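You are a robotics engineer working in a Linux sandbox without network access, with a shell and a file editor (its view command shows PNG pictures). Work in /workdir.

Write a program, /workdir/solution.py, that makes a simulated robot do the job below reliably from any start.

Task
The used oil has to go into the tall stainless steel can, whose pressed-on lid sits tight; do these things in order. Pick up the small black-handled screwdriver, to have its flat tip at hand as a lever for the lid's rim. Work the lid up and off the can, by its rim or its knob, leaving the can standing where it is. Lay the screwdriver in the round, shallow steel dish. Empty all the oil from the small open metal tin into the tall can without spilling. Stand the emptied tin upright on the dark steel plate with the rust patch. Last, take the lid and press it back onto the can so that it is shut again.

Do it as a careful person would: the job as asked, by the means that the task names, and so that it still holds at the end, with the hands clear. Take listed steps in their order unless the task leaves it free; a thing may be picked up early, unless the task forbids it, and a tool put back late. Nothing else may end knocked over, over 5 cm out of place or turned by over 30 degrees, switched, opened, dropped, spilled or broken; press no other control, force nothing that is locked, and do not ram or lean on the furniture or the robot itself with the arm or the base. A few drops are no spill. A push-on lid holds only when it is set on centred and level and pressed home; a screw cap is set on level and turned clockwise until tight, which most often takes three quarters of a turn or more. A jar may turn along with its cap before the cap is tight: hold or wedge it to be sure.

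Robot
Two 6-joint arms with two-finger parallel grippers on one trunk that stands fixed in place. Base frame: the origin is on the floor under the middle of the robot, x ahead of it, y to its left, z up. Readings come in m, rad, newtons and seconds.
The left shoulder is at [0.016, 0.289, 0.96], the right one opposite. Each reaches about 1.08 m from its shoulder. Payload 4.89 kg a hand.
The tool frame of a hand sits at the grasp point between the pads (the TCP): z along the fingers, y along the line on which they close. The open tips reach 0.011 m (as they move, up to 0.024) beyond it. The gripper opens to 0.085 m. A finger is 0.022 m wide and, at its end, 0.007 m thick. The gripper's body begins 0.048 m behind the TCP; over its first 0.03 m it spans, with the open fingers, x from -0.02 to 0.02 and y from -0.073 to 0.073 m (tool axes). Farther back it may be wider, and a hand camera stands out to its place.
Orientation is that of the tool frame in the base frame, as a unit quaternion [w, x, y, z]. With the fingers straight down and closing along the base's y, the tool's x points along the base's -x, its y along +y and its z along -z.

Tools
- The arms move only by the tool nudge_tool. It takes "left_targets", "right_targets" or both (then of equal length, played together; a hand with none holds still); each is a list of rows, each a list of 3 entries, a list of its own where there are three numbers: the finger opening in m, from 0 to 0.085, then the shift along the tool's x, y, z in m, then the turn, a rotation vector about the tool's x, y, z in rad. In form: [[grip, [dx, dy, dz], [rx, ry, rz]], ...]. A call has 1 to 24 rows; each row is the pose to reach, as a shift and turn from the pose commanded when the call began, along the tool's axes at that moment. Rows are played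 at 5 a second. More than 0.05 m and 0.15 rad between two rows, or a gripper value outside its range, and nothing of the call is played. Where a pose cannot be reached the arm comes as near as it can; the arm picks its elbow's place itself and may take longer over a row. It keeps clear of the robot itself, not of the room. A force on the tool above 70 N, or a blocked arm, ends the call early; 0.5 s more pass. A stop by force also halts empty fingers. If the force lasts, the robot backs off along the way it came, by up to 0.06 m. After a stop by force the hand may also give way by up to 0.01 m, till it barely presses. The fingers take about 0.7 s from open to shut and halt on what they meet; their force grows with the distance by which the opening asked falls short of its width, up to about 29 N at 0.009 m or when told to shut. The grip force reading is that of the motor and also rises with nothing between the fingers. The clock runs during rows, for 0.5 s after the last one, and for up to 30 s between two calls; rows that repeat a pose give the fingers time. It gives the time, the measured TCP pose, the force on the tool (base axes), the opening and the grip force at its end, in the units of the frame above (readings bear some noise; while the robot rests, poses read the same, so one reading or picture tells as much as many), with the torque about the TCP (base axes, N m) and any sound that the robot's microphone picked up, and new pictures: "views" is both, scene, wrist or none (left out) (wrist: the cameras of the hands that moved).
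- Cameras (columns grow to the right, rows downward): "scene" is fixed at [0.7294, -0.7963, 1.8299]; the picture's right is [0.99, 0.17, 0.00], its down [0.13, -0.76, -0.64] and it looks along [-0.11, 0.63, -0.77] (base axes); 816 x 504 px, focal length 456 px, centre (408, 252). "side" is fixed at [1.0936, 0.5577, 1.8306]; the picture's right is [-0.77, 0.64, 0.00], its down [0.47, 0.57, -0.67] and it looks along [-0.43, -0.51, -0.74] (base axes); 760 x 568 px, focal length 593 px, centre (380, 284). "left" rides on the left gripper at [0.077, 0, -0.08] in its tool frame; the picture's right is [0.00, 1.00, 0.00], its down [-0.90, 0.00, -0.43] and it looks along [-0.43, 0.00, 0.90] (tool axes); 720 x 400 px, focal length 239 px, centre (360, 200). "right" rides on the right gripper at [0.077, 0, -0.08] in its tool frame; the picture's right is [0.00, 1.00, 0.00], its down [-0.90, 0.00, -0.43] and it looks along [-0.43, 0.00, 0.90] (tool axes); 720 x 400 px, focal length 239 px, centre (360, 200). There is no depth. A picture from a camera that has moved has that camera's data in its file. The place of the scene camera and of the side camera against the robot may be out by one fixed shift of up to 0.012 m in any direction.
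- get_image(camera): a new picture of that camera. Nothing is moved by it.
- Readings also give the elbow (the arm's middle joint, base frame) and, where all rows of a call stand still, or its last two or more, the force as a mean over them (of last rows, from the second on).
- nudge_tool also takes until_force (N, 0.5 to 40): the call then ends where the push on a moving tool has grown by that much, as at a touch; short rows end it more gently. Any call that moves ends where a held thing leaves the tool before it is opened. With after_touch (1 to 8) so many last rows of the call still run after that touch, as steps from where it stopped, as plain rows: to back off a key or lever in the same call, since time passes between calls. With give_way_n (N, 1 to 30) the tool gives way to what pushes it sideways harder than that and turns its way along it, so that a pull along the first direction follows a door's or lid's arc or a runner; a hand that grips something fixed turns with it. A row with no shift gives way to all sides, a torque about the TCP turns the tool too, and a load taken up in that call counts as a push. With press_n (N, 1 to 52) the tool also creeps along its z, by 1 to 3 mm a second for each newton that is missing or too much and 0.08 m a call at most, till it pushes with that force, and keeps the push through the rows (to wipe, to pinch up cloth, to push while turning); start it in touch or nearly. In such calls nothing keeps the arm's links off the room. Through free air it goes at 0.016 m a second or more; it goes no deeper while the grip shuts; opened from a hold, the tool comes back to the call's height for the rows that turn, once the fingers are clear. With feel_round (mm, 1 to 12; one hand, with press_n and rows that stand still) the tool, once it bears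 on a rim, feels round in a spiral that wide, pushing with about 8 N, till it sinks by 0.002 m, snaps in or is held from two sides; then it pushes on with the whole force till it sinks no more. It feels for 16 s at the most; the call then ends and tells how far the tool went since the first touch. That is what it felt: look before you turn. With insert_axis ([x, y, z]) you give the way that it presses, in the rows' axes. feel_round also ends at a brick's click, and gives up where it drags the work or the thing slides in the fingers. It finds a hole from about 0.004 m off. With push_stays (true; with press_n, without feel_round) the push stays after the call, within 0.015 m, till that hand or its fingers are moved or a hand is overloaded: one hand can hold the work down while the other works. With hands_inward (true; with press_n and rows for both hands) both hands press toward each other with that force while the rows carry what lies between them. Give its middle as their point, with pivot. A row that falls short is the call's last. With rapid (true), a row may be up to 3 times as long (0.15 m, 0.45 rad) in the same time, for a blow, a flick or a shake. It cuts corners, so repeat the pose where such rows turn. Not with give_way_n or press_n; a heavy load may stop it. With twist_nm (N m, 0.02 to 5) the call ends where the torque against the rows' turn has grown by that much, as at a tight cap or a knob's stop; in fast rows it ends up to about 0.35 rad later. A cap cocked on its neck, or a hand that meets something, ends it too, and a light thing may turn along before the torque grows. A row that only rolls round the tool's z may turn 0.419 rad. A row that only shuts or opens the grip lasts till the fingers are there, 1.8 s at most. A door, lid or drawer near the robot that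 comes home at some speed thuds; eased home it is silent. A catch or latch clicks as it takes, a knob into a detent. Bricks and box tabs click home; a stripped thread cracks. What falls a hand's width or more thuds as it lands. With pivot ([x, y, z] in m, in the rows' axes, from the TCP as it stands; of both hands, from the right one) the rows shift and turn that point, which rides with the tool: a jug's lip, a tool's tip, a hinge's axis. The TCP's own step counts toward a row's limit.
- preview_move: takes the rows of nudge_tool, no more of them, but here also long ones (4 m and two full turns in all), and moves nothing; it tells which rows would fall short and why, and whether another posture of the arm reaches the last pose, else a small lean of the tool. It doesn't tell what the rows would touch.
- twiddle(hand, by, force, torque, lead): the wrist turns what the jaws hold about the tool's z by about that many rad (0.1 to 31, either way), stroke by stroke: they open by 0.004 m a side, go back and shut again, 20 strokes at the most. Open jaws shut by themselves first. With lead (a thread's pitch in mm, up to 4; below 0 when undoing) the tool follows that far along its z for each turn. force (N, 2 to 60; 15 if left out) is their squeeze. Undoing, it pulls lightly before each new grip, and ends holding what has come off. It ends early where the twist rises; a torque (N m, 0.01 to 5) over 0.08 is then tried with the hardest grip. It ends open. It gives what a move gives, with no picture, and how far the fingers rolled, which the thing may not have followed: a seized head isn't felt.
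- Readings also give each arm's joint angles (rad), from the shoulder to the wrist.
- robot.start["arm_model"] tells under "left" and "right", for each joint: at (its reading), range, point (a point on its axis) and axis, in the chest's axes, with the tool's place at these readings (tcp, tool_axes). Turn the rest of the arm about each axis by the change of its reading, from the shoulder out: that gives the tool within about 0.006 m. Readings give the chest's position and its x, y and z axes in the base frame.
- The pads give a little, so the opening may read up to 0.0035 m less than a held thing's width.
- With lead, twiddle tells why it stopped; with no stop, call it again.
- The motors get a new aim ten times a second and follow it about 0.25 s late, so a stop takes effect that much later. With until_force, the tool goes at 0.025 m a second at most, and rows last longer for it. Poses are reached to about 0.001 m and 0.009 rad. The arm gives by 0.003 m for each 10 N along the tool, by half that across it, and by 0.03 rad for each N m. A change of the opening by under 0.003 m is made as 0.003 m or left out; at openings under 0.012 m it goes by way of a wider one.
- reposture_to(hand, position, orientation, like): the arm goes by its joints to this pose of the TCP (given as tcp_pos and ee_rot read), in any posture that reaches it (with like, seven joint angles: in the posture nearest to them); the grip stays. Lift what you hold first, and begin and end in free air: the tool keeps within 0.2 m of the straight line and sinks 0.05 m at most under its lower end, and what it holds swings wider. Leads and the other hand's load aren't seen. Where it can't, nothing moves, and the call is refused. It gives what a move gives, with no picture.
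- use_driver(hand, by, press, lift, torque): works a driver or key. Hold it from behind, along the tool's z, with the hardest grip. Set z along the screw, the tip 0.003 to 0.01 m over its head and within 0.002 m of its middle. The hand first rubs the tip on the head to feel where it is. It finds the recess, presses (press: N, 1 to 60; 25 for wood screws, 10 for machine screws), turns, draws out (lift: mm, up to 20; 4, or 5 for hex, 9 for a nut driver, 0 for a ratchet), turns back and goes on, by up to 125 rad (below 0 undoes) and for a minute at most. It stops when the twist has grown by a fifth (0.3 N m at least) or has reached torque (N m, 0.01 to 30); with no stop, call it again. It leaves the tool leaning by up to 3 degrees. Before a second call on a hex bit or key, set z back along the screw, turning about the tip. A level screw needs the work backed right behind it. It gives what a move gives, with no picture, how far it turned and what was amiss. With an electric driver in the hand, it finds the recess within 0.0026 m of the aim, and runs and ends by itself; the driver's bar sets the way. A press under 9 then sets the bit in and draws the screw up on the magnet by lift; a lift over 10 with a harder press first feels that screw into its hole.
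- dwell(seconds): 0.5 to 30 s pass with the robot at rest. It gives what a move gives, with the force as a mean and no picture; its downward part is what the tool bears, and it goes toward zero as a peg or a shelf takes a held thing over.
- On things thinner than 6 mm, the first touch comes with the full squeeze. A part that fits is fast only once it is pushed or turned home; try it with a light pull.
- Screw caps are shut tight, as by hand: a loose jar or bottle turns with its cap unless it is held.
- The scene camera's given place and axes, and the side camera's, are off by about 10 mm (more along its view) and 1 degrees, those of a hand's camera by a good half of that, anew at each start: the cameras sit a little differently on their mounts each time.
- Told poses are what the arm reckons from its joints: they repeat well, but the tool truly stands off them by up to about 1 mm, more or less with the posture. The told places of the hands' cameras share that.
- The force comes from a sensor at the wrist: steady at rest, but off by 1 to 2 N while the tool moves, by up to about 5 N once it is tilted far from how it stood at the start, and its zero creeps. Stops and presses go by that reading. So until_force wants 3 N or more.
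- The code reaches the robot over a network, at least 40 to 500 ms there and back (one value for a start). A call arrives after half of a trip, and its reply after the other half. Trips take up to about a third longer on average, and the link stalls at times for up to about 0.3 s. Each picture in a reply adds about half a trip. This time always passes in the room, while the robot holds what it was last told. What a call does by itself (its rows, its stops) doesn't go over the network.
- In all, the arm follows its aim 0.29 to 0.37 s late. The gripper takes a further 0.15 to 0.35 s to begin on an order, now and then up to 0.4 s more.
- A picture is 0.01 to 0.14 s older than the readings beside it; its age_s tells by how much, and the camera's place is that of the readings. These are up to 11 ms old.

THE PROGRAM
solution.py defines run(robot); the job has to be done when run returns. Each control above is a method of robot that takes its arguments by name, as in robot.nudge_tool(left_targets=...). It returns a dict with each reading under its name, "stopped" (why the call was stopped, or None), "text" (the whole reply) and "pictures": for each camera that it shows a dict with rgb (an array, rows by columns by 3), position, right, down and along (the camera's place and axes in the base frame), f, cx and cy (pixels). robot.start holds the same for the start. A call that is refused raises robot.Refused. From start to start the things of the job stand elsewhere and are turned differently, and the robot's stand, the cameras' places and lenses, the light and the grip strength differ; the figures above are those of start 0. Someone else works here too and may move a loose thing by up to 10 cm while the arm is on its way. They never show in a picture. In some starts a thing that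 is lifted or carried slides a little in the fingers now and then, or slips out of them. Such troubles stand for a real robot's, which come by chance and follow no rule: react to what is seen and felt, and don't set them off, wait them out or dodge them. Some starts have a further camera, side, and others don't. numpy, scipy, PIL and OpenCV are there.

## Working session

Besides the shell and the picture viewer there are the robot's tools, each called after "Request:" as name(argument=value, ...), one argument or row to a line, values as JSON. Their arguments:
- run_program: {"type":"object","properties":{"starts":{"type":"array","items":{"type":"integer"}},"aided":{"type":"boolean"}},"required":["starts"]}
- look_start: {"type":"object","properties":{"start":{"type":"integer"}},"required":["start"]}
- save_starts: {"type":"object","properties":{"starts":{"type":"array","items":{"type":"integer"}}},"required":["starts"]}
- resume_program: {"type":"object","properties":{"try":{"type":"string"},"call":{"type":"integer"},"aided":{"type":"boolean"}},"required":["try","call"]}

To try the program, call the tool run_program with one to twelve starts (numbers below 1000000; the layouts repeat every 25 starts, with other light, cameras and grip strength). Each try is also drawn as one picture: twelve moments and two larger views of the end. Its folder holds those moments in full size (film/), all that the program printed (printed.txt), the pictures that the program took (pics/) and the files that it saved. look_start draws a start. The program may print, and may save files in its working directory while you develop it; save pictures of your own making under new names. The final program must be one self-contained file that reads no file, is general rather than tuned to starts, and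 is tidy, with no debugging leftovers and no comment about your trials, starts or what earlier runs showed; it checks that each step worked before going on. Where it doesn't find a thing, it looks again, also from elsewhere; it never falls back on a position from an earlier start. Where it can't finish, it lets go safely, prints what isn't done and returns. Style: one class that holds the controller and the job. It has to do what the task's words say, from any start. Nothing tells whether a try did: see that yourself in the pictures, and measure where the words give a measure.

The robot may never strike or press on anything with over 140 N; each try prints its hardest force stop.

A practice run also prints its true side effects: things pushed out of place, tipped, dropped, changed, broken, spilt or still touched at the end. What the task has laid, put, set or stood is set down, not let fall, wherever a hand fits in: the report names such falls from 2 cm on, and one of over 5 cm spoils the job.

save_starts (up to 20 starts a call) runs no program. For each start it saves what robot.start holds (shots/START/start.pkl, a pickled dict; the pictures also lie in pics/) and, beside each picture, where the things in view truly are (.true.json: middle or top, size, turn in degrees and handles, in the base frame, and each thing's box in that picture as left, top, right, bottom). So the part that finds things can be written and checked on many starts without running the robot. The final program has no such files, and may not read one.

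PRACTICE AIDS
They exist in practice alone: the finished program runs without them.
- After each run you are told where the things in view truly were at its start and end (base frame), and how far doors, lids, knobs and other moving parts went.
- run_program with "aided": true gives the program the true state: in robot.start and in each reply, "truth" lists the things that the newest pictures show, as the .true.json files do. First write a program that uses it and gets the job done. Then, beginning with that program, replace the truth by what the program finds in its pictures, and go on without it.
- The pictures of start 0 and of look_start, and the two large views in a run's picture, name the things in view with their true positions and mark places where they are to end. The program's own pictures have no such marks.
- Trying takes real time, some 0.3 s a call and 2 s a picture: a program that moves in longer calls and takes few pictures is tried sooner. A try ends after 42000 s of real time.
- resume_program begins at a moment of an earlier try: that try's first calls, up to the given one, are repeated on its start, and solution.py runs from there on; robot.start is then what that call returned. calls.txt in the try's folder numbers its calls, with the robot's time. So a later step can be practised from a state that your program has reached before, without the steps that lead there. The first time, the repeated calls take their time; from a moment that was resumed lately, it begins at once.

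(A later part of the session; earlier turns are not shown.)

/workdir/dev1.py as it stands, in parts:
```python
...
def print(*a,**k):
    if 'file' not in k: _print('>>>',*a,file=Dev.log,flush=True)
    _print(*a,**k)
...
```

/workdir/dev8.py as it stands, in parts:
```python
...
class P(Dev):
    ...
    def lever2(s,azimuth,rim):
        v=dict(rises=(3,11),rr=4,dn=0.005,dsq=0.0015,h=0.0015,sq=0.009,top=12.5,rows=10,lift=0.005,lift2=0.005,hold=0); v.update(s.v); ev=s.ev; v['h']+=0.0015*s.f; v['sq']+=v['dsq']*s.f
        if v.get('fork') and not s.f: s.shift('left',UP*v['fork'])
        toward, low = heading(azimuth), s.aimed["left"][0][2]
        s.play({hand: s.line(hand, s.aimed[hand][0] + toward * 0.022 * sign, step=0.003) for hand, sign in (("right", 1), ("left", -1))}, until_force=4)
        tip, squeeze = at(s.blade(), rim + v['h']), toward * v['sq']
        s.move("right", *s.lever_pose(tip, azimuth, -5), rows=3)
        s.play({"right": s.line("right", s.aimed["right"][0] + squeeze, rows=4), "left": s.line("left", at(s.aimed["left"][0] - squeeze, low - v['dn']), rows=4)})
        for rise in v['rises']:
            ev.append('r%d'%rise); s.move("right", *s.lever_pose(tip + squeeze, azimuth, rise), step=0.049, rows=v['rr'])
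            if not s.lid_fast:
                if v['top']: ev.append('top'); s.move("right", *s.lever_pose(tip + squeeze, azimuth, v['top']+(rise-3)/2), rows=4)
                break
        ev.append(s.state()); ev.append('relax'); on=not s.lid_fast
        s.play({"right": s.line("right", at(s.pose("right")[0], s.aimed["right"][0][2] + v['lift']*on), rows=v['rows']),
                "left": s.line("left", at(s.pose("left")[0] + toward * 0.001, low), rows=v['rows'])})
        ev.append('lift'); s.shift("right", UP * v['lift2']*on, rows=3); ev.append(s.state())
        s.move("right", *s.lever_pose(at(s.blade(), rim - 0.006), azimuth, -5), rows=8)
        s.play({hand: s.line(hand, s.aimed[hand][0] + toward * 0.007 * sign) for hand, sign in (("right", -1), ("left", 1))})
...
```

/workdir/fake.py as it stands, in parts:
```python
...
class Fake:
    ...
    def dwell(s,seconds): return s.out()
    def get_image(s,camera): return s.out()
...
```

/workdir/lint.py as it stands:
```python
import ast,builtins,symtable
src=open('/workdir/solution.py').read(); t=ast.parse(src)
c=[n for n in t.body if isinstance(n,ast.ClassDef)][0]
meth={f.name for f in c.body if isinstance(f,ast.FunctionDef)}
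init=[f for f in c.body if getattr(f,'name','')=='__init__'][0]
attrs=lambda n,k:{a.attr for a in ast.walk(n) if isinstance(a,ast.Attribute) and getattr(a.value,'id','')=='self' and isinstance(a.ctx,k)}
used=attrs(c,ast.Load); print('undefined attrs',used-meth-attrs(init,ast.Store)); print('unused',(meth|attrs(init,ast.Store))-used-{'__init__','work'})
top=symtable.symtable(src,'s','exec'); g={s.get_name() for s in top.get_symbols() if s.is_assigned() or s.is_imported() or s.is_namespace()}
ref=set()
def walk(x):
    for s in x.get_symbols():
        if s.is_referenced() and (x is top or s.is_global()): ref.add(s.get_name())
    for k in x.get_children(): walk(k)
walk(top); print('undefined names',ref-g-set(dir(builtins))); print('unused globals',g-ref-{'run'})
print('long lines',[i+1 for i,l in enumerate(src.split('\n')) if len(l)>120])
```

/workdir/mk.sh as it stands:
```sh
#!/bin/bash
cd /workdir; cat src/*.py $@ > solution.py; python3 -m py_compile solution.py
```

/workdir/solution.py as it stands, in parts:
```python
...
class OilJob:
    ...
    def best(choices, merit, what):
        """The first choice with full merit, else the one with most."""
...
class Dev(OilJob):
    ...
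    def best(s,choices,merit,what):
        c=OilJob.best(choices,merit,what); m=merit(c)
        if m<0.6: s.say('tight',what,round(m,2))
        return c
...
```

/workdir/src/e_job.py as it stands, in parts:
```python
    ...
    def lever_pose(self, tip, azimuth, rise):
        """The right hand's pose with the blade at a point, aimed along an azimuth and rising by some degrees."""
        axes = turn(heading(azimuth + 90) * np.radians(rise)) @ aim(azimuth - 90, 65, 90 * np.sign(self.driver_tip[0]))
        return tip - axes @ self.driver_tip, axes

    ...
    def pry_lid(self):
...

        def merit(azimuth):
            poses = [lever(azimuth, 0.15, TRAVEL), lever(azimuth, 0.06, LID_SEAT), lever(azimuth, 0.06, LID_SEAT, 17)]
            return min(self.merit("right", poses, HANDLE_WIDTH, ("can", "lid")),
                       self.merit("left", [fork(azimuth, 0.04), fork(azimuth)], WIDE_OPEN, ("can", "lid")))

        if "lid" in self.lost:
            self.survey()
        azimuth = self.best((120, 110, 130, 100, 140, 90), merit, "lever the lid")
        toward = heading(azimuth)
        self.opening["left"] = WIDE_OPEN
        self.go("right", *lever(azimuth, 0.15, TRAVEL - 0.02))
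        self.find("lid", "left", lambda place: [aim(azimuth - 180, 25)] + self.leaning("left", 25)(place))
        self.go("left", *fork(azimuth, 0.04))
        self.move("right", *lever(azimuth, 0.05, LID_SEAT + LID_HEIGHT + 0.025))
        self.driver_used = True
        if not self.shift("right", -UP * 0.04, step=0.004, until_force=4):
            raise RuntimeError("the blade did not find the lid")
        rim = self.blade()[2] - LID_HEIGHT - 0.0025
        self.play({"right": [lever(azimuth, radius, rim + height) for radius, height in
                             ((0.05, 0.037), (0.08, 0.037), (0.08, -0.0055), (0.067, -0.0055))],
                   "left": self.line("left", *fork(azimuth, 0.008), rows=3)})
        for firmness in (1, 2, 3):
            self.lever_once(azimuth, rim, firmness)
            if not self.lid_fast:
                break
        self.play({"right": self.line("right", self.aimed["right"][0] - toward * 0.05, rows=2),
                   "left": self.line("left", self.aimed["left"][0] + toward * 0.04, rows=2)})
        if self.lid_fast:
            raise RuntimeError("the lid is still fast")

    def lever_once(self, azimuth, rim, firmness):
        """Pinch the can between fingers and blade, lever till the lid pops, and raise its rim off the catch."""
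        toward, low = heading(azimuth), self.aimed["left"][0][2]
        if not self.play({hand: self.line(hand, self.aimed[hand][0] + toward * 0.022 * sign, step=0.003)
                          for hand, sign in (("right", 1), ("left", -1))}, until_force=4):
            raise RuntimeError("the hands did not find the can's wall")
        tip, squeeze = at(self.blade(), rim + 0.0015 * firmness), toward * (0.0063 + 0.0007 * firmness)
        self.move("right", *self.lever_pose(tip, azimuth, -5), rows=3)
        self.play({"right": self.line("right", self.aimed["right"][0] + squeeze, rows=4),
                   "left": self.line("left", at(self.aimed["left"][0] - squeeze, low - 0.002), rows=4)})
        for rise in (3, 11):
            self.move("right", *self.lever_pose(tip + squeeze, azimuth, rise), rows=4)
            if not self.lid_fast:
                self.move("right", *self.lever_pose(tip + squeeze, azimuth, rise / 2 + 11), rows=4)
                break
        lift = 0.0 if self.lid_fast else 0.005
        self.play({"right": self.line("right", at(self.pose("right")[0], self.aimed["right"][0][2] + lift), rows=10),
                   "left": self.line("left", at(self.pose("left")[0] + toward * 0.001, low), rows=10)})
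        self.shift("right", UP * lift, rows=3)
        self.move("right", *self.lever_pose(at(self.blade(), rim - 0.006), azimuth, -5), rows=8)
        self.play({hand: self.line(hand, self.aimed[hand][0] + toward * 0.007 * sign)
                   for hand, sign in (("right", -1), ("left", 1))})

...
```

```bash
cd /workdir; for s in 24 61 136; do echo == $s; grep '>>>' runs/075_start$s/log.txt | cut -c1-220; done
```

```text
== 24
118.0 >>> ok {'sq': 0.004, 'dn': 0.005, 'dsq': 0.001} L1(120,sw0) r3 r11 0/1/1 relax lift 1/1/1 L2(120,sw0) r3 r11 0/2/2 relax lift 1/3/3 L3(120,sw0) r3 pop top 0/3/2 relax lift 5/8/2 81.0
161.7 >>> ok {'sq': 0.008, 'dn': 0.005} L1(120,sw0) r3 pop top 0/2/1 relax lift 5/7/1 83.0
208.0 >>> ok {'sq': 0.008, 'dn': 0.005, 'top': 8} L1(120,sw0) r3 pop top 0/1/1 relax lift 5/7/1 84.0
256.7 >>> ok {'sq': 0.005, 'dn': 0.005, 'dsq': 0.001} L1(120,sw0) r3 r11 pop top 0/2/1 relax lift 5/7/1 84.0
301.7 >>> ok {'sq': 0.008, 'dn': 0.005} L1(120,sw1) r3 pop top 1/1/0 relax lift 5/6/1 85.0
378.7 >>> ok {'sq': 0.008, 'dn': 0.005, 'top': 8} L1(120,sw1) r3 r11 -1/1/1 relax lift 0/1/1 L2(120,sw1) r3 r11 0/2/1 relax lift 0/2/2 L3(120,sw1) r3 r11 pop top 0/3/2 relax lift 5/8/2 86.0
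453.3 >>> ok {'sq': 0.004, 'dn': 0.005, 'dsq': 0.001} L1(120,sw3) r3 r11 0/1/1 relax lift 1/1/1 L2(120,sw3) r3 pop top 0/3/2 relax snap lift -1/7/7 L3(120,sw3) r3 pop top 2/2/1 relax lift 6/8/1 86.0
499.1 >>> ok {'sq': 0.008, 'dn': 0.005} L1(120,sw3) r3 pop top 0/2/1 relax lift 5/7/1 87.0
543.2 >>> ok {'sq': 0.008, 'dn': 0.005, 'top': 8} L1(120,sw3) r3 pop top 0/2/1 relax lift 5/6/1 89.0
589.5 >>> ok {'sq': 0.005, 'dn': 0.005, 'dsq': 0.001} L1(120,sw3) r3 pop top 1/1/0 relax lift 6/7/0 89.0
633.9 >>> ok {'sq': 0.008, 'dn': 0.005} L1(120,sw3) r3 pop top 0/1/1 relax lift 5/6/1 90.0
709.2 >>> FAIL {'sq': 0.008, 'dn': 0.005, 'top': 8} L1(120,sw4) r3 r11 0/1/0 relax lift 0/2/1 L2(120,sw3) r3 r11 0/1/1 relax lift 0/2/2 L3(120,sw4) r3 r11 0/2/2 relax lift 0/3/2 88.0
== 61
106.2 >>> ok {'sq': 0.004, 'dn': 0.005, 'dsq': 0.001} L1(120,sw0) r3 pop top 0/1/1 relax lift 6/7/0 37.0
155.2 >>> ok {'sq': 0.008, 'dn': 0.005} L1(120,sw0) r3 pop top 0/2/1 relax lift 6/7/0 39.0
204.2 >>> ok {'sq': 0.008, 'dn': 0.005, 'top': 8} L1(120,sw0) r3 pop top 1/1/0 relax lift 5/7/1 41.0
253.3 >>> ok {'sq': 0.005, 'dn': 0.005, 'dsq': 0.001} L1(120,sw0) r3 pop top 1/1/1 relax lift 6/7/0 42.0
302.3 >>> ok {'sq': 0.008, 'dn': 0.005} L1(120,sw0) r3 pop top 1/1/0 relax lift 5/7/1 42.0
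351.4 >>> ok {'sq': 0.008, 'dn': 0.005, 'top': 8} L1(120,sw1) r3 pop top 1/1/0 relax lift 6/6/0 44.0
400.9 >>> ok {'sq': 0.004, 'dn': 0.005, 'dsq': 0.001} L1(120,sw2) r3 pop top 0/1/0 relax lift 6/7/0 45.0
449.9 >>> ok {'sq': 0.008, 'dn': 0.005} L1(120,sw1) r3 pop top 1/1/0 relax lift 6/7/0 45.0
499.0 >>> ok {'sq': 0.008, 'dn': 0.005, 'top': 8} L1(120,sw3) r3 pop top 0/2/1 relax lift 6/7/1 44.0
548.5 >>> ok {'sq': 0.005, 'dn': 0.005, 'dsq': 0.001} L1(120,sw1) r3 pop top 1/1/1 relax lift 5/7/1 45.0
597.6 >>> ok {'sq': 0.008, 'dn': 0.005} L1(120,sw1) r3 pop top 2/1/0 relax lift 6/7/0 46.0
682.5 >>> FAIL {'sq': 0.008, 'dn': 0.005, 'top': 8} L1(120,sw3) r3 r11 0/0/0 relax lift 0/0/0 L2(120,sw5) r3 r11 0/0/0 relax lift 0/0/0 L3(120,sw12) r3 r11 1/1/1 relax lift 0/2/2 45.0
== 136
115.8 >>> ok {'sq': 0.004, 'dn': 0.005, 'dsq': 0.001} L1(120,sw0) r3 pop top 0/2/1 relax lift 5/7/1 37.0
169.9 >>> ok {'sq': 0.008, 'dn': 0.005} L1(120,sw0) r3 pop top 0/2/1 relax lift 5/7/1 38.0
184.7 >>> ERR the screwdriver slipped out of {'sq': 0.008, 'dn': 0.005, 'top': 8}  38.0
322.0 >>> ok {'sq': 0.005, 'dn': 0.005, 'dsq': 0.001} L1(120,sw0) r3 pop top 0/2/1 relax lift 6/6/0 39.0
396.8 >>> ok {'sq': 0.008, 'dn': 0.005} L1(120,sw0) r3 pop top 0/2/1 relax snap lift 0/6/6 L2(120,sw0) r3 pop top 0/2/2 relax lift 5/8/2 40.0
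450.9 >>> ok {'sq': 0.008, 'dn': 0.005, 'top': 8} L1(120,sw0) r3 pop top 1/1/0 relax lift 5/7/1 41.0
506.6 >>> ok {'sq': 0.004, 'dn': 0.005, 'dsq': 0.001} L1(120,sw0) r3 pop top 0/2/1 relax lift 6/6/0 41.0
562.2 >>> ok {'sq': 0.008, 'dn': 0.005} L1(120,sw0) r3 pop top 0/2/1 relax lift 5/7/1 42.0
616.9 >>> ok {'sq': 0.008, 'dn': 0.005, 'top': 8} L1(120,sw0) r3 pop top 0/2/1 relax lift 5/7/1 42.0
670.9 >>> ok {'sq': 0.005, 'dn': 0.005, 'dsq': 0.001} L1(120,sw0) r3 pop top 0/2/1 relax lift 5/7/1 42.0
726.7 >>> ok {'sq': 0.008, 'dn': 0.005} L1(120,sw0) r3 pop top 0/2/1 relax lift 5/7/1 42.0
781.4 >>> ok {'sq': 0.008, 'dn': 0.005, 'top': 8} L1(120,sw0) r3 pop top 1/1/0 relax lift 5/7/1 42.0
```

```bash
cd /workdir && python3 - <<'E'
s=open('dev8.py').read()
s=s.replace("v=dict(dn=0.002,","v=dict(rises=(3,11),rr=4,dn=0.005,")
s=s.replace("for rise in (3, 11):","for rise in v['rises']:").replace("s.lever_pose(tip + squeeze, azimuth, rise), rows=4)","s.lever_pose(tip + squeeze, azimuth, rise), step=0.049, rows=v['rr'])")
open('dev8.py','w').write(s)
E
echo "VARIANTS=[dict(sq=0.002,dsq=0.001,rises=r,rr=n) for r,n in (((3,11),4),((11,),1),((3,11,19,27),4),((3,11,19),1))]*2" > var.py; ./mk.sh dev1.py var.py dev8.py
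```

```text
(no output)
```

Request:
run_program(
  starts=[24,136],
  aided=true,
)

```text
start 24: the program ran to its end; ended at 572 s after 415 calls; force stops 0; side effects: small driver is still touched; picture: runs/076_start24/film.png
truly, at the start (base frame, m): small screwdriver middle [0.648, -0.086, 0.886], turned 116.0 degrees; stainless rag can middle [0.804, 0.091, 0.971], turned 78.0 degrees; steel parts dish middle [0.62, -0.516, 0.901], turned 86.0 degrees; open oil tin middle [0.602, 0.088, 0.901], turned 156.0 degrees; rusty steel plate middle [0.604, 0.451, 0.885], turned 57.0 degrees; rag can lid middle [0.804, 0.091, 1.064], turned 78.0 degrees
truly, at the end (base frame, m): small screwdriver middle [0.887, -0.04, 1.032], turned 119.0 degrees; stainless rag can middle [0.812, 0.096, 0.971], turned 86.0 degrees; steel parts dish middle [0.62, -0.516, 0.901], turned 86.0 degrees; open oil tin middle [0.602, 0.088, 0.901], turned 156.0 degrees; rusty steel plate middle [0.604, 0.451, 0.885], turned 57.0 degrees; rag can lid middle [0.812, 0.096, 1.064], turned 85.0 degrees; rough steel block middle [0.88, -0.06, 0.895], turned -90.0 degrees; bright steel plate middle [0.875, 0.275, 0.886], turned -101.0 degrees; plastic rinsing cup middle [1.055, 0.02, 0.918], turned -90.0 degrees; coarse buffing disc middle [0.895, -0.225, 0.885], turned -90.0 degrees; tarnished copper bar middle [0.995, -0.238, 0.888], turned -33.0 degrees; oil brush middle [1.005, 0.2, 0.886], turned -107.0 degrees; medium buffing disc middle [0.872, -0.335, 0.885], turned -90.0 degrees; tarnished brass block middle [0.995, -0.315, 0.89], turned -128.0 degrees; wire brush middle [1.085, 0.288, 0.894], turned -99.0 degrees; ear defenders middle [1.195,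 -0.085, 0.921], turned 10.0 degrees
truly, parts that move: vice jaw slides from -36 (shut) to 70 (open) mm: -0.4 at the start, -0.4 to -0.4 on the way, -0.4 at the end; lamp lower arm turns from -10 (shut) to 14 (open) degrees: -0 at the start, -0 to -0 on the way, -0 at the end

start 136: the program ran to its end; ended at 717 s after 405 calls; force stops 0; side effects: small driver is still touched; picture: runs/076_start136/film.png
truly, at the start (base frame, m): small screwdriver middle [0.701, -0.187, 0.886], turned -60.0 degrees; stainless rag can middle [0.736, -0.017, 0.971], turned 35.0 degrees; steel parts dish middle [0.744, -0.345, 0.901], turned 11.0 degrees; open oil tin middle [0.696, 0.154, 0.901], turned 155.0 degrees; rusty steel plate middle [0.749, 0.507, 0.885], turned -95.0 degrees; rag can lid middle [0.736, -0.017, 1.064], turned 35.0 degrees
truly, at the end (base frame, m): small screwdriver middle [0.822, -0.157, 1.031], turned 120.0 degrees; stainless rag can middle [0.742, -0.023, 0.971], turned 41.0 degrees; steel parts dish middle [0.744, -0.345, 0.901], turned 11.0 degrees; open oil tin middle [0.696, 0.154, 0.901], turned 155.0 degrees; rusty steel plate middle [0.749, 0.507, 0.885], turned -95.0 degrees; rag can lid middle [0.742, -0.023, 1.065], turned 39.0 degrees; coarse buffing disc middle [0.945, -0.175, 0.885], turned -90.0 degrees; medium buffing disc middle [0.922, -0.285, 0.885], turned -90.0 degrees; rough steel block middle [0.93, -0.01, 0.895], turned -90.0 degrees; fine buffing disc middle [0.972, -0.325, 0.885], turned -90.0 degrees; tarnished copper bar middle [1.045, -0.188, 0.888], turned -33.0 degrees; tarnished brass block middle [1.045, -0.265, 0.89], turned -128.0 degrees; tarnished steel bar middle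 [1.015, -0.43, 0.889], turned -82.0 degrees; bright steel plate middle [0.925, 0.325, 0.886], turned -101.0 degrees; plastic rinsing cup middle [1.105, 0.07, 0.918], turned -90.0 degrees; safety goggles middle [1.225, -0.23, 0.917], turned -114.0 degrees
truly, parts that move: vice jaw slides from -36 (shut) to 70 (open) mm: -0.4 at the start, -0.4 to -0.4 on the way, -0.4 at the end; vice handle turns from 0 (shut) to 360 (open) degrees: -39.4 at the start, -39.4 to -39.4 on the way, -39.4 at the end; vice tommy bar slides from 0 (shut) to 132 (open) mm: -0 at the start, -0 to -0 on the way, -0 at the end
```

```bash
cd /workdir; for s in 24 136; do echo == $s; grep '>>>' runs/076_start$s/log.txt | sed "s/'sq': 0.002, 'dsq': 0.001, //" | cut -c1-260; done
```

```text
== 24
122.2 >>> FAIL {'rises': (3, 11), 'rr': 4} L1(120,sw1) r3 r11 0/1/1 relax lift 1/2/2 L2(120,sw0) r3 r11 0/2/2 relax lift 0/2/2 L3(120,sw0) r3 r11 1/3/3 relax lift 0/3/3 82.0
179.6 >>> ok {'rises': (11,), 'rr': 1} L1(120,sw0) r11 0/1/1 relax lift 1/2/2 L2(120,sw0) r11 0/2/2 relax lift 0/2/2 L3(120,sw0) r11 pop top 1/3/3 relax lift 6/9/2 85.0
262.6 >>> FAIL {'rises': (3, 11, 19, 27), 'rr': 4} L1(120,sw0) r3 r11 r19 r27 0/2/2 relax lift 0/2/2 L2(120,sw0) r3 r11 r19 r27 0/2/2 relax lift 0/3/3 L3(120,sw1) r3 r11 r19 r27 0/3/3 relax lift 0/4/4 86.0
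323.2 >>> FAIL {'rises': (3, 11, 19), 'rr': 1} L1(120,sw1) r3 r11 r19 0/2/2 relax lift 0/2/2 L2(120,sw1) r3 r11 r19 0/2/2 relax lift 0/3/3 L3(120,sw1) r3 r11 r19 1/3/3 relax lift 0/3/3 87.0
384.8 >>> FAIL {'rises': (3, 11), 'rr': 4} L1(120,sw1) r3 r11 0/1/1 relax lift 0/1/1 L2(120,sw1) r3 r11 0/2/2 relax lift 1/3/3 L3(120,sw1) r3 r11 0/2/2 relax lift 0/3/3 87.0
440.6 >>> FAIL {'rises': (11,), 'rr': 1} L1(120,sw1) r11 0/1/1 relax lift 0/2/2 L2(120,sw1) r11 1/1/1 relax lift 0/2/2 L3(120,sw1) r11 1/3/3 relax lift 0/3/3 86.0
511.0 >>> FAIL {'rises': (3, 11, 19, 27), 'rr': 4} L1(120,sw1) r3 r11 r19 r27 0/2/2 relax lift 0/2/2 L2(120,sw1) r3 r11 r19 r27 0/2/2 relax lift 0/3/3 L3(120,sw1) r3 r11 r19 r27 0/3/3 relax lift 0/4/4 85.0
571.7 >>> FAIL {'rises': (3, 11, 19), 'rr': 1} L1(120,sw1) r3 r11 r19 0/2/2 relax lift 0/2/2 L2(120,sw1) r3 r11 r19 0/3/3 relax lift 0/3/3 L3(120,sw1) r3 r11 r19 0/3/3 relax lift 0/3/3 86.0
== 136
140.5 >>> ok {'rises': (3, 11), 'rr': 4} L1(120,sw0) r3 r11 0/1/1 relax lift 1/2/2 L2(120,sw0) r3 pop top 2/2/1 relax lift 6/8/1 36.0
229.7 >>> ok {'rises': (11,), 'rr': 1} L1(120,sw0) r11 0/1/1 relax lift 0/2/2 L2(120,sw0) r11 pop top 0/3/2 relax snap lift -1/7/7 L3(120,sw1) r11 pop top 2/3/2 relax lift 6/9/2 38.0
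307.2 >>> ok {'rises': (3, 11, 19, 27), 'rr': 4} L1(120,sw0) r3 r11 r19 r27 0/2/2 relax lift 0/2/2 L2(120,sw1) r3 pop top 1/2/2 relax lift 6/8/1 40.0
382.4 >>> ok {'rises': (3, 11, 19), 'rr': 1} L1(120,sw0) r3 r11 r19 0/2/2 relax lift 0/2/2 L2(120,sw0) r3 pop top 1/2/2 relax lift 6/8/1 40.0
456.2 >>> ok {'rises': (3, 11), 'rr': 4} L1(120,sw0) r3 r11 0/1/1 relax lift 0/2/2 L2(120,sw0) r3 pop top 1/2/2 relax lift 6/8/1 40.0
544.3 >>> ok {'rises': (11,), 'rr': 1} L1(120,sw0) r11 1/1/1 relax lift 0/2/2 L2(120,sw0) r11 0/2/2 relax lift 0/2/2 L3(120,sw0) r11 pop top 1/4/3 relax lift 6/9/2 42.0
622.7 >>> ok {'rises': (3, 11, 19, 27), 'rr': 4} L1(120,sw0) r3 r11 r19 r27 0/2/2 relax lift 1/2/2 L2(120,sw0) r3 pop top 2/2/1 relax lift 6/8/1 42.0
716.9 >>> ok {'rises': (3, 11, 19), 'rr': 1} L1(120,sw0) r3 r11 r19 0/2/2 relax lift 0/2/2 L2(120,sw0) r3 r11 pop top snap 1/2/2 relax lift 1/2/2 L3(120,sw0) r3 pop top 2/3/2 relax lift 6/8/1 41.0
```

```bash
cd /workdir && f(){ awk -v a=$2 -v b=$3 '$1>a && $1<b' runs/$1/log.txt | grep -E "lever rim|heard|^[0-9.]+ r u" | awk '/lever rim/{n=0;print;next} /heard/{print;next} {n++; if(n<=4) print}' | cut -c1-140; }; f 075_start24 280 380; echo; f 075_start24 610 710; echo; f 075_start61 570 683
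```

```text
285.5 lever rim 1.0414 drv in tool [-8.2 -0.1 18.2] 119.0 65 [1.021, 1.045] tip [-48.5   0.   18.5]
287.3 r u -59.0 v -0.7 z 1036.2 e  0.0  0.0 F  -0.8   0.2  -0.1 | l u  50.6 v  0.3 z 1032.2 e  0.0  0.0 F   0.8   0.1  -0.5 | gap 12.7
288.6 r u -59.0 v -1.0 z 1041.4 e -0.0 -1.1 F  -0.3   0.2  -3.1 | l u  50.6 v  0.1 z 1032.4 e  0.0  0.2 F   0.4   0.3   0.2 | gap 12.7
290.1 r u -59.7 v -1.4 z 1041.0 e -8.3 -1.2 F -18.6  -0.9  -4.2 | l u  49.0 v -0.4 z 1031.2 e  6.4  4.2 F  18.5   4.4   8.8 | gap 12.7
290.1     ['heard: pop']
291.6 r u -59.7 v -1.5 z 1041.2 e -8.1 -1.0 F -17.9  -1.0  -3.1 | l u  49.1 v -0.6 z 1031.1 e  6.5  4.1 F  18.9   4.0   8.9 | gap 12.7
314.3     ['heard: snap']
330.8 lever rim 1.0417 drv in tool [-7.6 -0.2 17.9] 119.0 65 [1.021, 1.044] tip [-48.5   0.   18.5]
332.6 r u -58.9 v -0.4 z 1036.2 e  0.0  0.0 F  -0.5  -0.4  -0.6 | l u  50.8 v -0.5 z 1031.8 e  0.0  0.0 F   1.0  -0.0  -0.6 | gap 12.7
333.9 r u -58.9 v -0.6 z 1041.8 e -0.0 -1.2 F  -0.4   0.3  -3.6 | l u  50.7 v -0.6 z 1032.0 e -0.0  0.2 F   0.5  -0.2   0.0 | gap 12.7
335.4 r u -59.8 v -1.0 z 1041.9 e -8.5 -0.8 F -18.2  -0.3  -4.2 | l u  48.8 v -1.1 z 1030.9 e  6.0  3.9 F  19.0   2.5   9.1 | gap 12.7
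337.0 r u -59.9 v -1.2 z 1041.5 e -8.5 -1.0 F -18.8  -0.8  -3.1 | l u  48.9 v -1.1 z 1030.9 e  6.2  3.9 F  19.5   2.6   8.8 | gap 12.7
345.9 lever rim 1.0417 drv in tool [-8.1 -0.  18.7] 119.0 64 [1.02, 1.043] tip [-48.5   0.   18.5]
347.6 r u -60.1 v -0.2 z 1035.4 e  0.0  0.0 F  -1.8  -0.2   0.2 | l u  49.3 v -0.7 z 1031.1 e  0.0  0.0 F   0.5  -0.4  -0.5 | gap 12.7
348.9 r u -59.8 v -0.3 z 1044.3 e  0.3 -0.5 F  -0.1  -0.3  -3.1 | l u  49.3 v -0.7 z 1031.2 e  0.1  0.1 F   0.3  -0.2  -0.7 | gap 12.7
350.4 r u -61.1 v -1.5 z 1043.9 e-10.0 -0.5 F -22.7  -1.3  -3.2 | l u  47.5 v -1.6 z 1030.8 e  7.7  3.8 F  23.6   3.0   4.2 | gap 12.7
351.9 r u -61.2 v -1.2 z 1043.3 e-10.0 -1.1 F -20.9  -1.1  -3.2 | l u  47.1 v -1.5 z 1030.7 e  7.3  3.7 F  22.3   2.5   4.5 | gap 12.7
360.9 lever rim 1.0417 drv in tool [-7.7  0.2 18.5] 119.0 64 [1.02, 1.043] tip [-48.5   0.   18.5]
362.6 r u -60.4 v  0.2 z 1035.5 e  0.0  0.0 F  -0.6  -0.1  -0.3 | l u  49.2 v -1.6 z 1032.3 e  0.0  0.0 F   1.4  -0.7  -0.1 | gap 12.7
363.9 r u -60.3 v -0.1 z 1045.1 e  0.0 -0.9 F  -0.1  -0.0  -3.5 | l u  49.0 v -1.6 z 1032.5 e -0.2  0.2 F   0.7   0.2   0.0 | gap 12.7
365.4 r u -61.6 v -0.9 z 1044.8 e-11.7 -0.8 F -25.9  -1.3  -3.5 | l u  46.8 v -2.5 z 1031.6 e  8.6  4.6 F  27.2   3.3   7.6 | gap 12.7
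366.9 r u -61.7 v -0.9 z 1044.9 e-11.8 -0.8 F -23.9  -0.5  -4.2 | l u  46.5 v -2.7 z 1031.6 e  8.3  4.6 F  26.0   2.5   7.6 | gap 12.7
366.9     ['heard: pop']

617.7 lever rim 1.0427 drv in tool [-7.2  0.4 18.6] 117.0 64 [1.022, 1.044] tip [-48.5   0.   18.5]
619.5 r u -58.5 v  0.6 z 1037.0 e  0.0  0.0 F   0.1  -0.4  -0.1 | l u  50.3 v -0.8 z 1031.7 e  0.0  0.0 F   0.7  -0.2   0.2 | gap 12.7
620.8 r u -58.7 v  0.2 z 1042.6 e -0.3 -1.3 F   0.4  -0.0  -2.9 | l u  50.2 v -0.7 z 1031.7 e -0.1  0.0 F  -0.0  -0.4   0.1 | gap 12.7
622.3 r u -59.8 v -0.6 z 1042.8 e -9.0 -0.8 F -17.5  -0.1  -3.8 | l u  48.6 v -1.4 z 1031.0 e  6.3  4.0 F  18.5   1.4   6.6 | gap 12.7
622.3     ['heard: pop']
623.8 r u -59.6 v -0.9 z 1043.0 e -8.5 -0.3 F -17.8   0.5  -3.4 | l u  48.9 v -1.7 z 1030.9 e  6.6  3.9 F  18.7   1.8   7.1 | gap 12.7
646.5     ['heard: snap']
663.0 lever rim 1.0426 drv in tool [-7.7  0.6 18.7] 116.0 64 [1.022, 1.044] tip [-48.5   0.   18.5]
664.8 r u -58.7 v -0.0 z 1037.0 e  0.0  0.0 F  -0.4  -0.0   0.0 | l u  50.0 v -0.0 z 1032.2 e  0.0  0.0 F   0.7  -1.1   0.0 | gap 12.7
666.1 r u -58.8 v  0.2 z 1042.2 e -0.2 -1.6 F  -0.1   0.8  -2.9 | l u  50.0 v  0.0 z 1032.2 e -0.1  0.0 F   0.5  -1.2   0.4 | gap 12.7
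667.6 r u -59.5 v -0.0 z 1041.9 e -8.5 -1.5 F -18.3  -0.4  -4.2 | l u  48.2 v -0.2 z 1031.2 e  6.2  4.2 F  18.9   0.6   8.3 | gap 12.7
669.1 r u -59.5 v -0.1 z 1042.1 e -8.3 -1.2 F -18.1  -0.9  -4.9 | l u  48.4 v -0.3 z 1031.2 e  6.3  4.2 F  19.4   0.8   8.1 | gap 12.7
678.1 lever rim 1.0426 drv in tool [-7.8  0.6 18.9] 117.0 64 [1.021, 1.043] tip [-48.5   0.   18.5]
679.8 r u -58.9 v  0.5 z 1036.5 e  0.0  0.0 F  -0.0   0.4   0.0 | l u  49.9 v -0.1 z 1031.9 e  0.0  0.0 F   0.9   0.4   0.0 | gap 12.7
681.1 r u -59.1 v -0.0 z 1043.8 e -0.1 -1.4 F  -0.5   0.3  -3.2 | l u  49.9 v -0.3 z 1032.1 e  0.0  0.2 F   0.4  -0.3   0.4 | gap 12.7
682.6 r u -59.9 v -0.7 z 1043.8 e-10.0 -1.0 F -22.4  -0.6  -3.6 | l u  48.1 v -1.3 z 1031.2 e  7.8  4.2 F  22.5   3.1   6.9 | gap 12.7
684.2 r u -59.9 v -0.5 z 1043.4 e -9.9 -1.6 F -21.2  -0.2  -5.0 | l u  48.0 v -1.2 z 1031.2 e  7.6  4.2 F  22.8   2.1   6.7 | gap 12.7
693.1 lever rim 1.0426 drv in tool [-7.3  0.8 18.9] 116.0 62 [1.022, 1.043] tip [-48.5   0.   18.5]
694.8 r u -59.7 v  0.8 z 1036.6 e  0.0  0.0 F  -0.2   0.1   0.0 | l u  49.0 v -1.5 z 1031.7 e  0.0  0.0 F   0.8   0.2  -0.2 | gap 12.7
696.1 r u -59.9 v  0.4 z 1045.8 e -0.1 -1.1 F   0.3  -0.2  -3.2 | l u  48.9 v -1.5 z 1031.7 e -0.0  0.0 F   0.1  -0.3  -0.4 | gap 12.7
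697.6 r u -61.0 v -0.7 z 1045.8 e-11.8 -0.6 F -24.2  -0.8  -3.4 | l u  46.8 v -2.5 z 1031.3 e  8.8  4.3 F  25.3   2.2   6.6 | gap 12.7
699.2 r u -61.0 v -0.4 z 1045.3 e-11.7 -1.1 F -23.8  -0.8  -4.6 | l u  46.6 v -2.5 z 1031.3 e  8.7  4.3 F  25.6   1.9   6.7 | gap 12.7

578.9 lever rim 1.0414 drv in tool [ 0.5  0.2 20. ] 119.0 63 [1.02, 1.043] tip [-48.5  -0.   18.5]
581.3 r u -55.1 v  0.3 z 1035.6 e  0.0  0.0 F  -0.9   0.2   0.4 | l u  46.0 v -0.3 z 1032.5 e  0.0  0.0 F   0.8  -0.4  -0.2 | gap 12.8
582.8 r u -54.8 v  0.0 z 1042.5 e  0.3 -0.2 F  -0.2  -0.1  -2.8 | l u  45.9 v -0.3 z 1031.5 e -0.1 -1.0 F   0.5  -0.1   0.0 | gap 12.8
584.4 r u -55.4 v -0.1 z 1042.2 e -7.9 -0.1 F -20.9  -0.2  -2.8 | l u  44.7 v -1.0 z 1030.9 e  6.7  3.9 F  21.2   3.3   8.8 | gap 12.8
584.4     ['heard: pop']
586.2 r u -55.2 v -0.8 z 1041.9 e -7.7 -0.6 F -18.4   0.3  -3.7 | l u  44.7 v -1.2 z 1030.9 e  6.6  3.9 F  20.9   2.7   8.8 | gap 12.8
609.9     ['heard: snap']
629.5 lever rim 1.0367 drv in tool [ 1.4  0.3 18.7] 117.0 61 [1.016, 1.039] tip [-48.5  -0.   18.5]
631.9 r u -53.5 v  0.0 z 1032.0 e  0.0  0.0 F  -0.1   0.6  -0.2 | l u  46.1 v  0.4 z 1032.9 e  0.0  0.0 F   0.8  -0.4   0.1 | gap 12.8
633.4 r u -53.6 v  0.2 z 1037.7 e -0.1 -0.5 F   0.1   0.5   0.0 | l u  46.2 v  0.5 z 1032.9 e  0.0  0.0 F   0.8  -0.5  -0.5 | gap 12.8
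635.0 r u -54.2 v -0.5 z 1037.8 e -8.3  0.0 F -19.2   1.1  -0.3 | l u  44.9 v -0.0 z 1031.8 e  6.7  4.8 F  20.3   1.1   8.1 | gap 12.8
636.7 r u -54.0 v -0.6 z 1036.8 e -8.2 -1.3 F -18.3   0.2  -1.1 | l u  44.8 v  0.0 z 1031.8 e  6.6  4.8 F  20.2   1.0   8.2 | gap 12.8
647.0 lever rim 1.0367 drv in tool [ 2.7 -0.  18.9] 115.0 61 [1.016, 1.037] tip [-48.5  -0.   18.5]
649.1 r u -53.4 v  0.8 z 1031.1 e  0.0  0.0 F  -1.1  -0.1   0.2 | l u  45.6 v -0.1 z 1031.4 e  0.0  0.0 F   1.8   0.3  -0.4 | gap 12.8
650.5 r u -53.6 v  0.8 z 1038.8 e -0.3 -0.7 F  -0.6   0.4   0.4 | l u  45.8 v -0.1 z 1031.4 e  0.1  0.0 F   1.5   0.0  -0.4 | gap 12.8
652.2 r u -53.7 v  0.0 z 1038.8 e -9.4 -0.4 F -21.9   0.7   0.5 | l u  44.1 v -0.7 z 1030.7 e  8.0  3.7 F  24.6   2.3   4.3 | gap 12.8
653.9 r u -52.4 v  0.1 z 1038.3 e -8.0 -0.7 F -20.7   1.1  -0.1 | l u  43.2 v -0.8 z 1030.8 e  7.1  3.8 F  21.8   1.0   4.5 | gap 12.8
664.2 lever rim 1.0367 drv in tool [ 6.2 -0.4 17.6] 108.0 61 [1.016, 1.035] tip [-48.5  -0.   18.5]
666.1 r u -51.3 v  1.6 z 1029.5 e  0.0  0.0 F  -0.2   0.0  -0.3 | l u  43.9 v -1.5 z 1032.3 e  0.0  0.0 F   1.1  -0.3  -0.2 | gap 12.8
667.6 r u -51.1 v  1.6 z 1041.4 e  0.2 -0.1 F  -0.0   0.1  -0.7 | l u  44.1 v -0.7 z 1032.1 e  0.2 -0.2 F   1.1  -1.0  -0.2 | gap 12.8
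669.3 r u -49.7 v  2.9 z 1042.7 e -9.0  1.6 F -20.8   4.3   2.7 | l u  40.8 v -2.2 z 1031.5 e  8.0  4.5 F  23.3  -0.1   6.6 | gap 12.8
671.0 r u -41.6 v  1.5 z 1041.0 e -1.4 -0.6 F  -3.9  -0.4  -1.9 | l u  34.6 v -1.2 z 1027.5 e  1.7  0.5 F   4.8  -0.1   2.6 | gap 12.8
```

```bash
cd /workdir && python3 - <<'E'
p='src/e_job.py'; s=open(p).read()
def rep(a,b):
    global s
    assert s.count(a)==1,a
    s=s.replace(a,b)
rep('self.best((120, 110, 130, 100, 140, 90), merit, "lever the lid")','self.best(np.roll((120, 110, 130, 100, 140, 90), -self.failures), merit, "lever the lid")')
rep('''        for firmness in (1, 2, 3):
            self.lever_once(azimuth, rim, firmness)
''','''        for firmness in (1, 2):
            self.lever_once(azimuth, rim, firmness + min(self.failures / 2, 1))
''')
rep("toward * (0.0063 + 0.0007 * firmness)","toward * (0.0065 + 0.0015 * firmness)")
rep("low - 0.002), rows=4)","low - 0.005), rows=4)")
open(p,'w').write(s)
E
./mk.sh && python3 lint.py && cp solution.py final_077.py
```

```text
undefined attrs set()
unused set()
undefined names set()
unused globals set()
long lines []
```

Request:
run_program(
  starts=[126],
)

```text
start 126: the program ran to its end; ended at 601 s after 308 calls; force stops 0; side effects: none; picture: runs/077_start126/film.png
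truly, at the start (base frame, m): small screwdriver middle [0.633, -0.141, 0.886], turned -12.0 degrees; stainless rag can middle [0.689, 0.021, 0.971], turned 3.0 degrees; steel parts dish middle [0.799, -0.501, 0.901], turned 0.0 degrees; open oil tin middle [0.579, 0.173, 0.901], turned 166.0 degrees; rusty steel plate middle [0.599, 0.387, 0.885], turned -73.0 degrees; rag can lid middle [0.689, 0.021, 1.064], turned 3.0 degrees
truly, at the end (base frame, m): small screwdriver middle [0.648, -0.382, 0.887], turned -9.0 degrees; stainless rag can middle [0.698, -0.005, 0.971], turned -10.0 degrees; steel parts dish middle [0.799, -0.501, 0.901], turned 0.0 degrees; open oil tin middle [0.579, 0.173, 0.901], turned 166.0 degrees; rusty steel plate middle [0.599, 0.387, 0.885], turned -73.0 degrees; rag can lid middle [0.698, -0.005, 1.065], turned -10.0 degrees; aluminium workpiece middle [0.53, -0.765, 1.023], turned -90.0 degrees; vice jaw middle [0.518, -0.763, 0.955], slid to -0.0004 (shut -0.036, open 0.07); vice handle middle [0.424, -0.762, 0.933], turned to -39.4 degrees (shut 0.0, open 360.0)
truly, parts that move: vice jaw slides from -36 (shut) to 70 (open) mm: -0.4 at the start, -0.4 to -0.4 on the way, -0.4 at the end; lamp lower arm turns from -10 (shut) to 14 (open) degrees: -0 at the start, -0 to -0 on the way, -0 at the end; vice tommy bar slides from 0 (shut) to 132 (open) mm: -0 at the start, -0 to -0 on the way, -0 at the end; vice handle turns from 0 (shut) to 360 (open) degrees: -39.4 at the start, -39.4 to -39.4 on the way, -39.4 at the end
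Trouble with taking the lid off: the lid is still fast.
Trouble with taking the lid off: the fingers missed the screwdriver.
Trouble with taking the lid off: the lid is still fast.
Trouble with taking the lid off: the lid is still fast.
Trouble with taking the lid off: the lid is still fast.
Trouble with taking the lid off: the lid is still fast.
Trouble with taking the lid off: the screwdriver slipped out of the right hand.
Trouble with taking the lid off: the lid is still fast.
Not done: taking the lid off, laying the screwdriver in the dish, pouring the oil, standing the tin on the plate, shutting the can.
```

View /workdir/runs/077_start126/film.png

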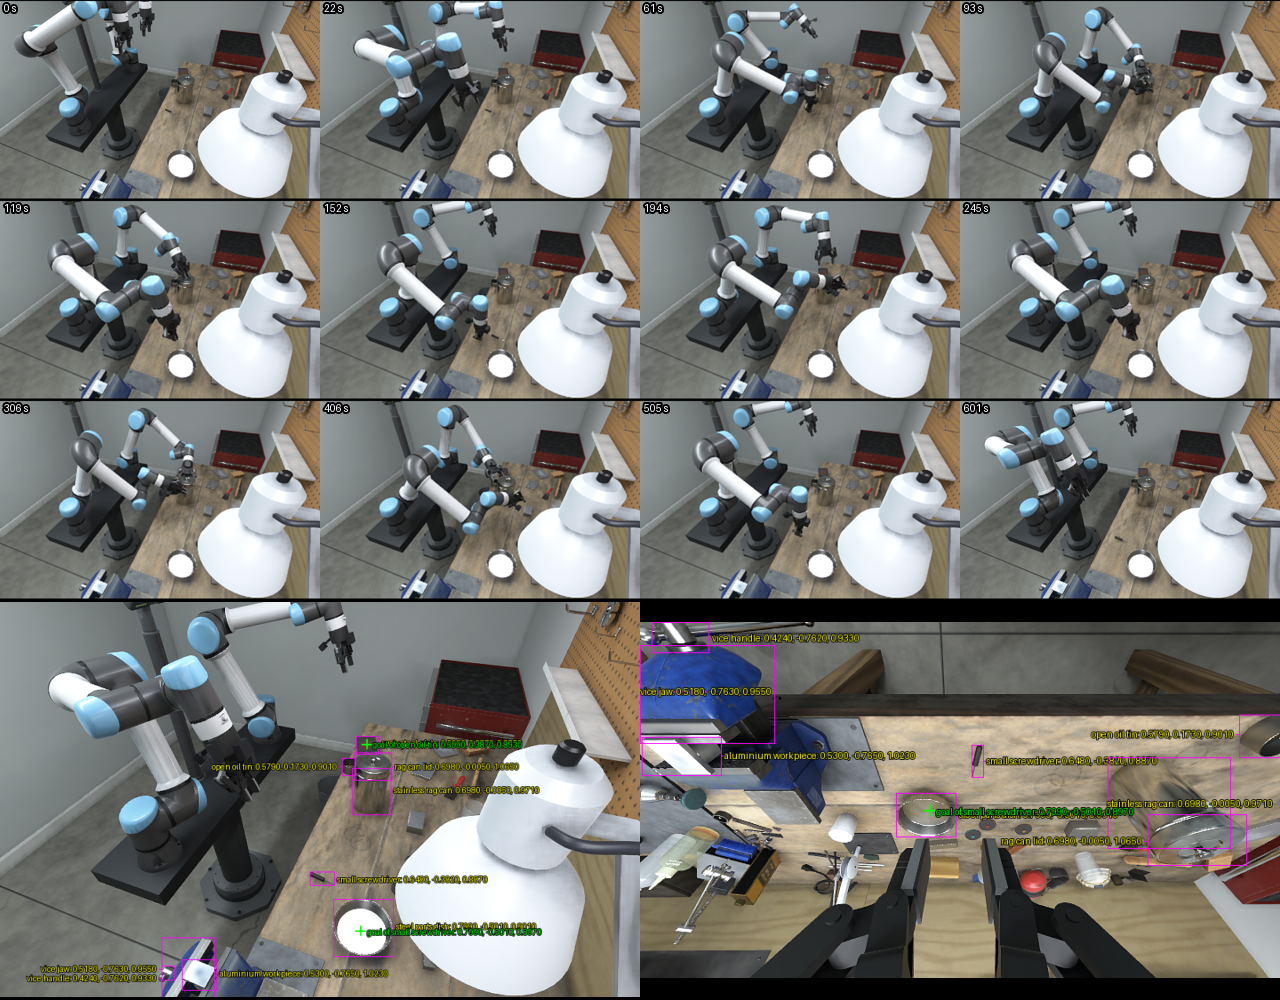

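```bash
cd /workdir && ls runs/077_start126; head -c 1500 runs/077_start126/calls.txt; echo; sed -n 40,90p runs/077_start126/calls.txt | cut -c1-200
```

```text
calls.txt
film
film.png
pics
printed.txt
solution.py
1 3.5 s nudge_tool
2 4.6 s dwell
3 4.8 s get_image
4 5.9 s dwell
5 6.0 s get_image
6 8.8 s nudge_tool
7 9.9 s dwell
8 10.0 s get_image
9 11.2 s dwell
10 11.2 s get_image
11 15.5 s nudge_tool
12 16.6 s dwell
13 16.7 s get_image
14 17.9 s dwell
15 18.0 s get_image
16 21.2 s nudge_tool
17 22.3 s dwell
18 22.4 s get_image
19 23.6 s dwell
20 23.6 s get_image
21 26.4 s nudge_tool
22 27.5 s dwell
23 27.6 s get_image
24 28.8 s dwell
25 28.9 s get_image
26 48.2 s nudge_tool
27 51.4 s nudge_tool
28 52.5 s dwell
29 52.6 s get_image
30 55.0 s nudge_tool
31 57.8 s nudge_tool
32 58.9 s dwell
33 60.8 s nudge_tool
34 62.3 s nudge_tool
35 67.9 s nudge_tool
36 72.6 s nudge_tool
37 73.7 s dwell
38 73.8 s get_image
39 77.1 s nudge_tool
40 78.5 s nudge_tool
41 80.8 s nudge_tool
42 82.3 s nudge_tool
43 84.0 s nudge_tool
44 85.3 s nudge_tool
45 86.9 s nudge_tool
46 88.5 s nudge_tool
47 90.0 s nudge_tool
48 92.7 s nudge_tool
49 94.0 s nudge_tool
50 96.4 s nudge_tool
51 97.3 s nudge_tool
52 98.4 s nudge_tool
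53 103.5 s nudge_tool
54 107.1 s nudge_tool
55 108.2 s dwell
56 108.3 s get_image
57 109.8 s nudge_tool
58 110.8 s dwell
59 111.0 s get_image
60 113.2 s nudge_tool
61 114.3 s dwell
62 116.8 s nudge_tool
63 118.2 s nudge_tool
64 119.3 s dwell
65 120.8 s nudge_tool
66 122.6 s nudge_tool
67 124.1 s nudge_tool
68 127.6 s nudge_tool
69 128.9 s nudge_tool
70 132.1 s nudge_tool
71 134.2 s nudge_tool
72 136.4 s nudge_tool
73 137.9 s nudge_tool
74 139.4 s nudge_tool
75 142.6 s nudge_tool
76 143.7 s dwell

40 78.5 s nudge_tool
41 80.8 s nudge_tool
42 82.3 s nudge_tool
43 84.0 s nudge_tool
44 85.3 s nudge_tool
45 86.9 s nudge_tool
46 88.5 s nudge_tool
47 90.0 s nudge_tool
48 92.7 s nudge_tool
49 94.0 s nudge_tool
50 96.4 s nudge_tool
51 97.3 s nudge_tool
52 98.4 s nudge_tool
53 103.5 s nudge_tool
54 107.1 s nudge_tool
55 108.2 s dwell
56 108.3 s get_image
57 109.8 s nudge_tool
58 110.8 s dwell
59 111.0 s get_image
60 113.2 s nudge_tool
61 114.3 s dwell
62 116.8 s nudge_tool
63 118.2 s nudge_tool
64 119.3 s dwell
65 120.8 s nudge_tool
66 122.6 s nudge_tool
67 124.1 s nudge_tool
68 127.6 s nudge_tool
69 128.9 s nudge_tool
70 132.1 s nudge_tool
71 134.2 s nudge_tool
72 136.4 s nudge_tool
73 137.9 s nudge_tool
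74 139.4 s nudge_tool
75 142.6 s nudge_tool
76 143.7 s dwell
77 143.8 s get_image
78 146.4 s nudge_tool
79 149.1 s nudge_tool
80 150.2 s dwell
81 151.8 s nudge_tool
82 153.5 s nudge_tool
83 154.8 s nudge_tool
84 158.2 s nudge_tool
85 161.9 s nudge_tool
86 163.0 s dwell
87 163.1 s get_image
88 166.9 s nudge_tool
89 168.0 s dwell
90 168.1 s get_image
```

```bash
cd /workdir && cat > solution.py <<'E'
import numpy as np, cv2
def run(robot):
    def show(r,tag):
        print(tag,r['time_s'],r['left_tcp_pos'],r['left_ft_force'],r['left_wrist_torque'],r['left_finger_gap'])
        t=r.get('truth')
        if isinstance(t,dict): t=t.get('things',t)
        for x in t or []:
            if 'rag can' in x['name']: print('   ',x['name'],x['centre'],x['yaw'],x['tilt'],x.get('foot_top_z'))
    show(robot.start,'start')
    show(robot.dwell(seconds=0.5),'dwell')
    r=robot.get_image(camera='left'); show(r,'img'); cv2.imwrite('a.png',np.asarray(r['pictures']['left']['rgb'])[...,::-1])
    r=robot.get_image(camera='scene'); show(r,'img')
E
cat mkkeep.py dev6.py
```

```text
import pickle,sys,numpy as np
s=pickle.load(open(f'/workdir/shots/{int(sys.argv[1])%25}/start.pkl','rb'))
keep={k:s[k] for k in ('arm_model','chest axes','chest position','left_joint angles','right_joint angles')}
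def plain(x):
    if isinstance(x,dict): return {k:plain(v) for k,v in x.items()}
    if isinstance(x,(list,tuple,np.ndarray)): return [plain(v) for v in x]
    return x.item() if isinstance(x,np.generic) else x
open('/workdir/keep.py','w').write('KEEP=%r\n'%plain(keep)+'''
def resumed(robot,cls=None):
    class R:
        def __getattr__(s,k): return getattr(robot,k)
    r=R(); r.start={**robot.start,**KEEP}; s=(cls or Dev)(r); s.reply={**r.start,**robot.start}; return s
''')
def run(robot):
    s=resumed(robot)
    try:
        s.opening['right']=0.06; s.work()
    finally: pickle.dump(s.dump,open('views.pkl','wb')); pickle.dump((s.mount,s.wood),open('mount.pkl','wb'))
```

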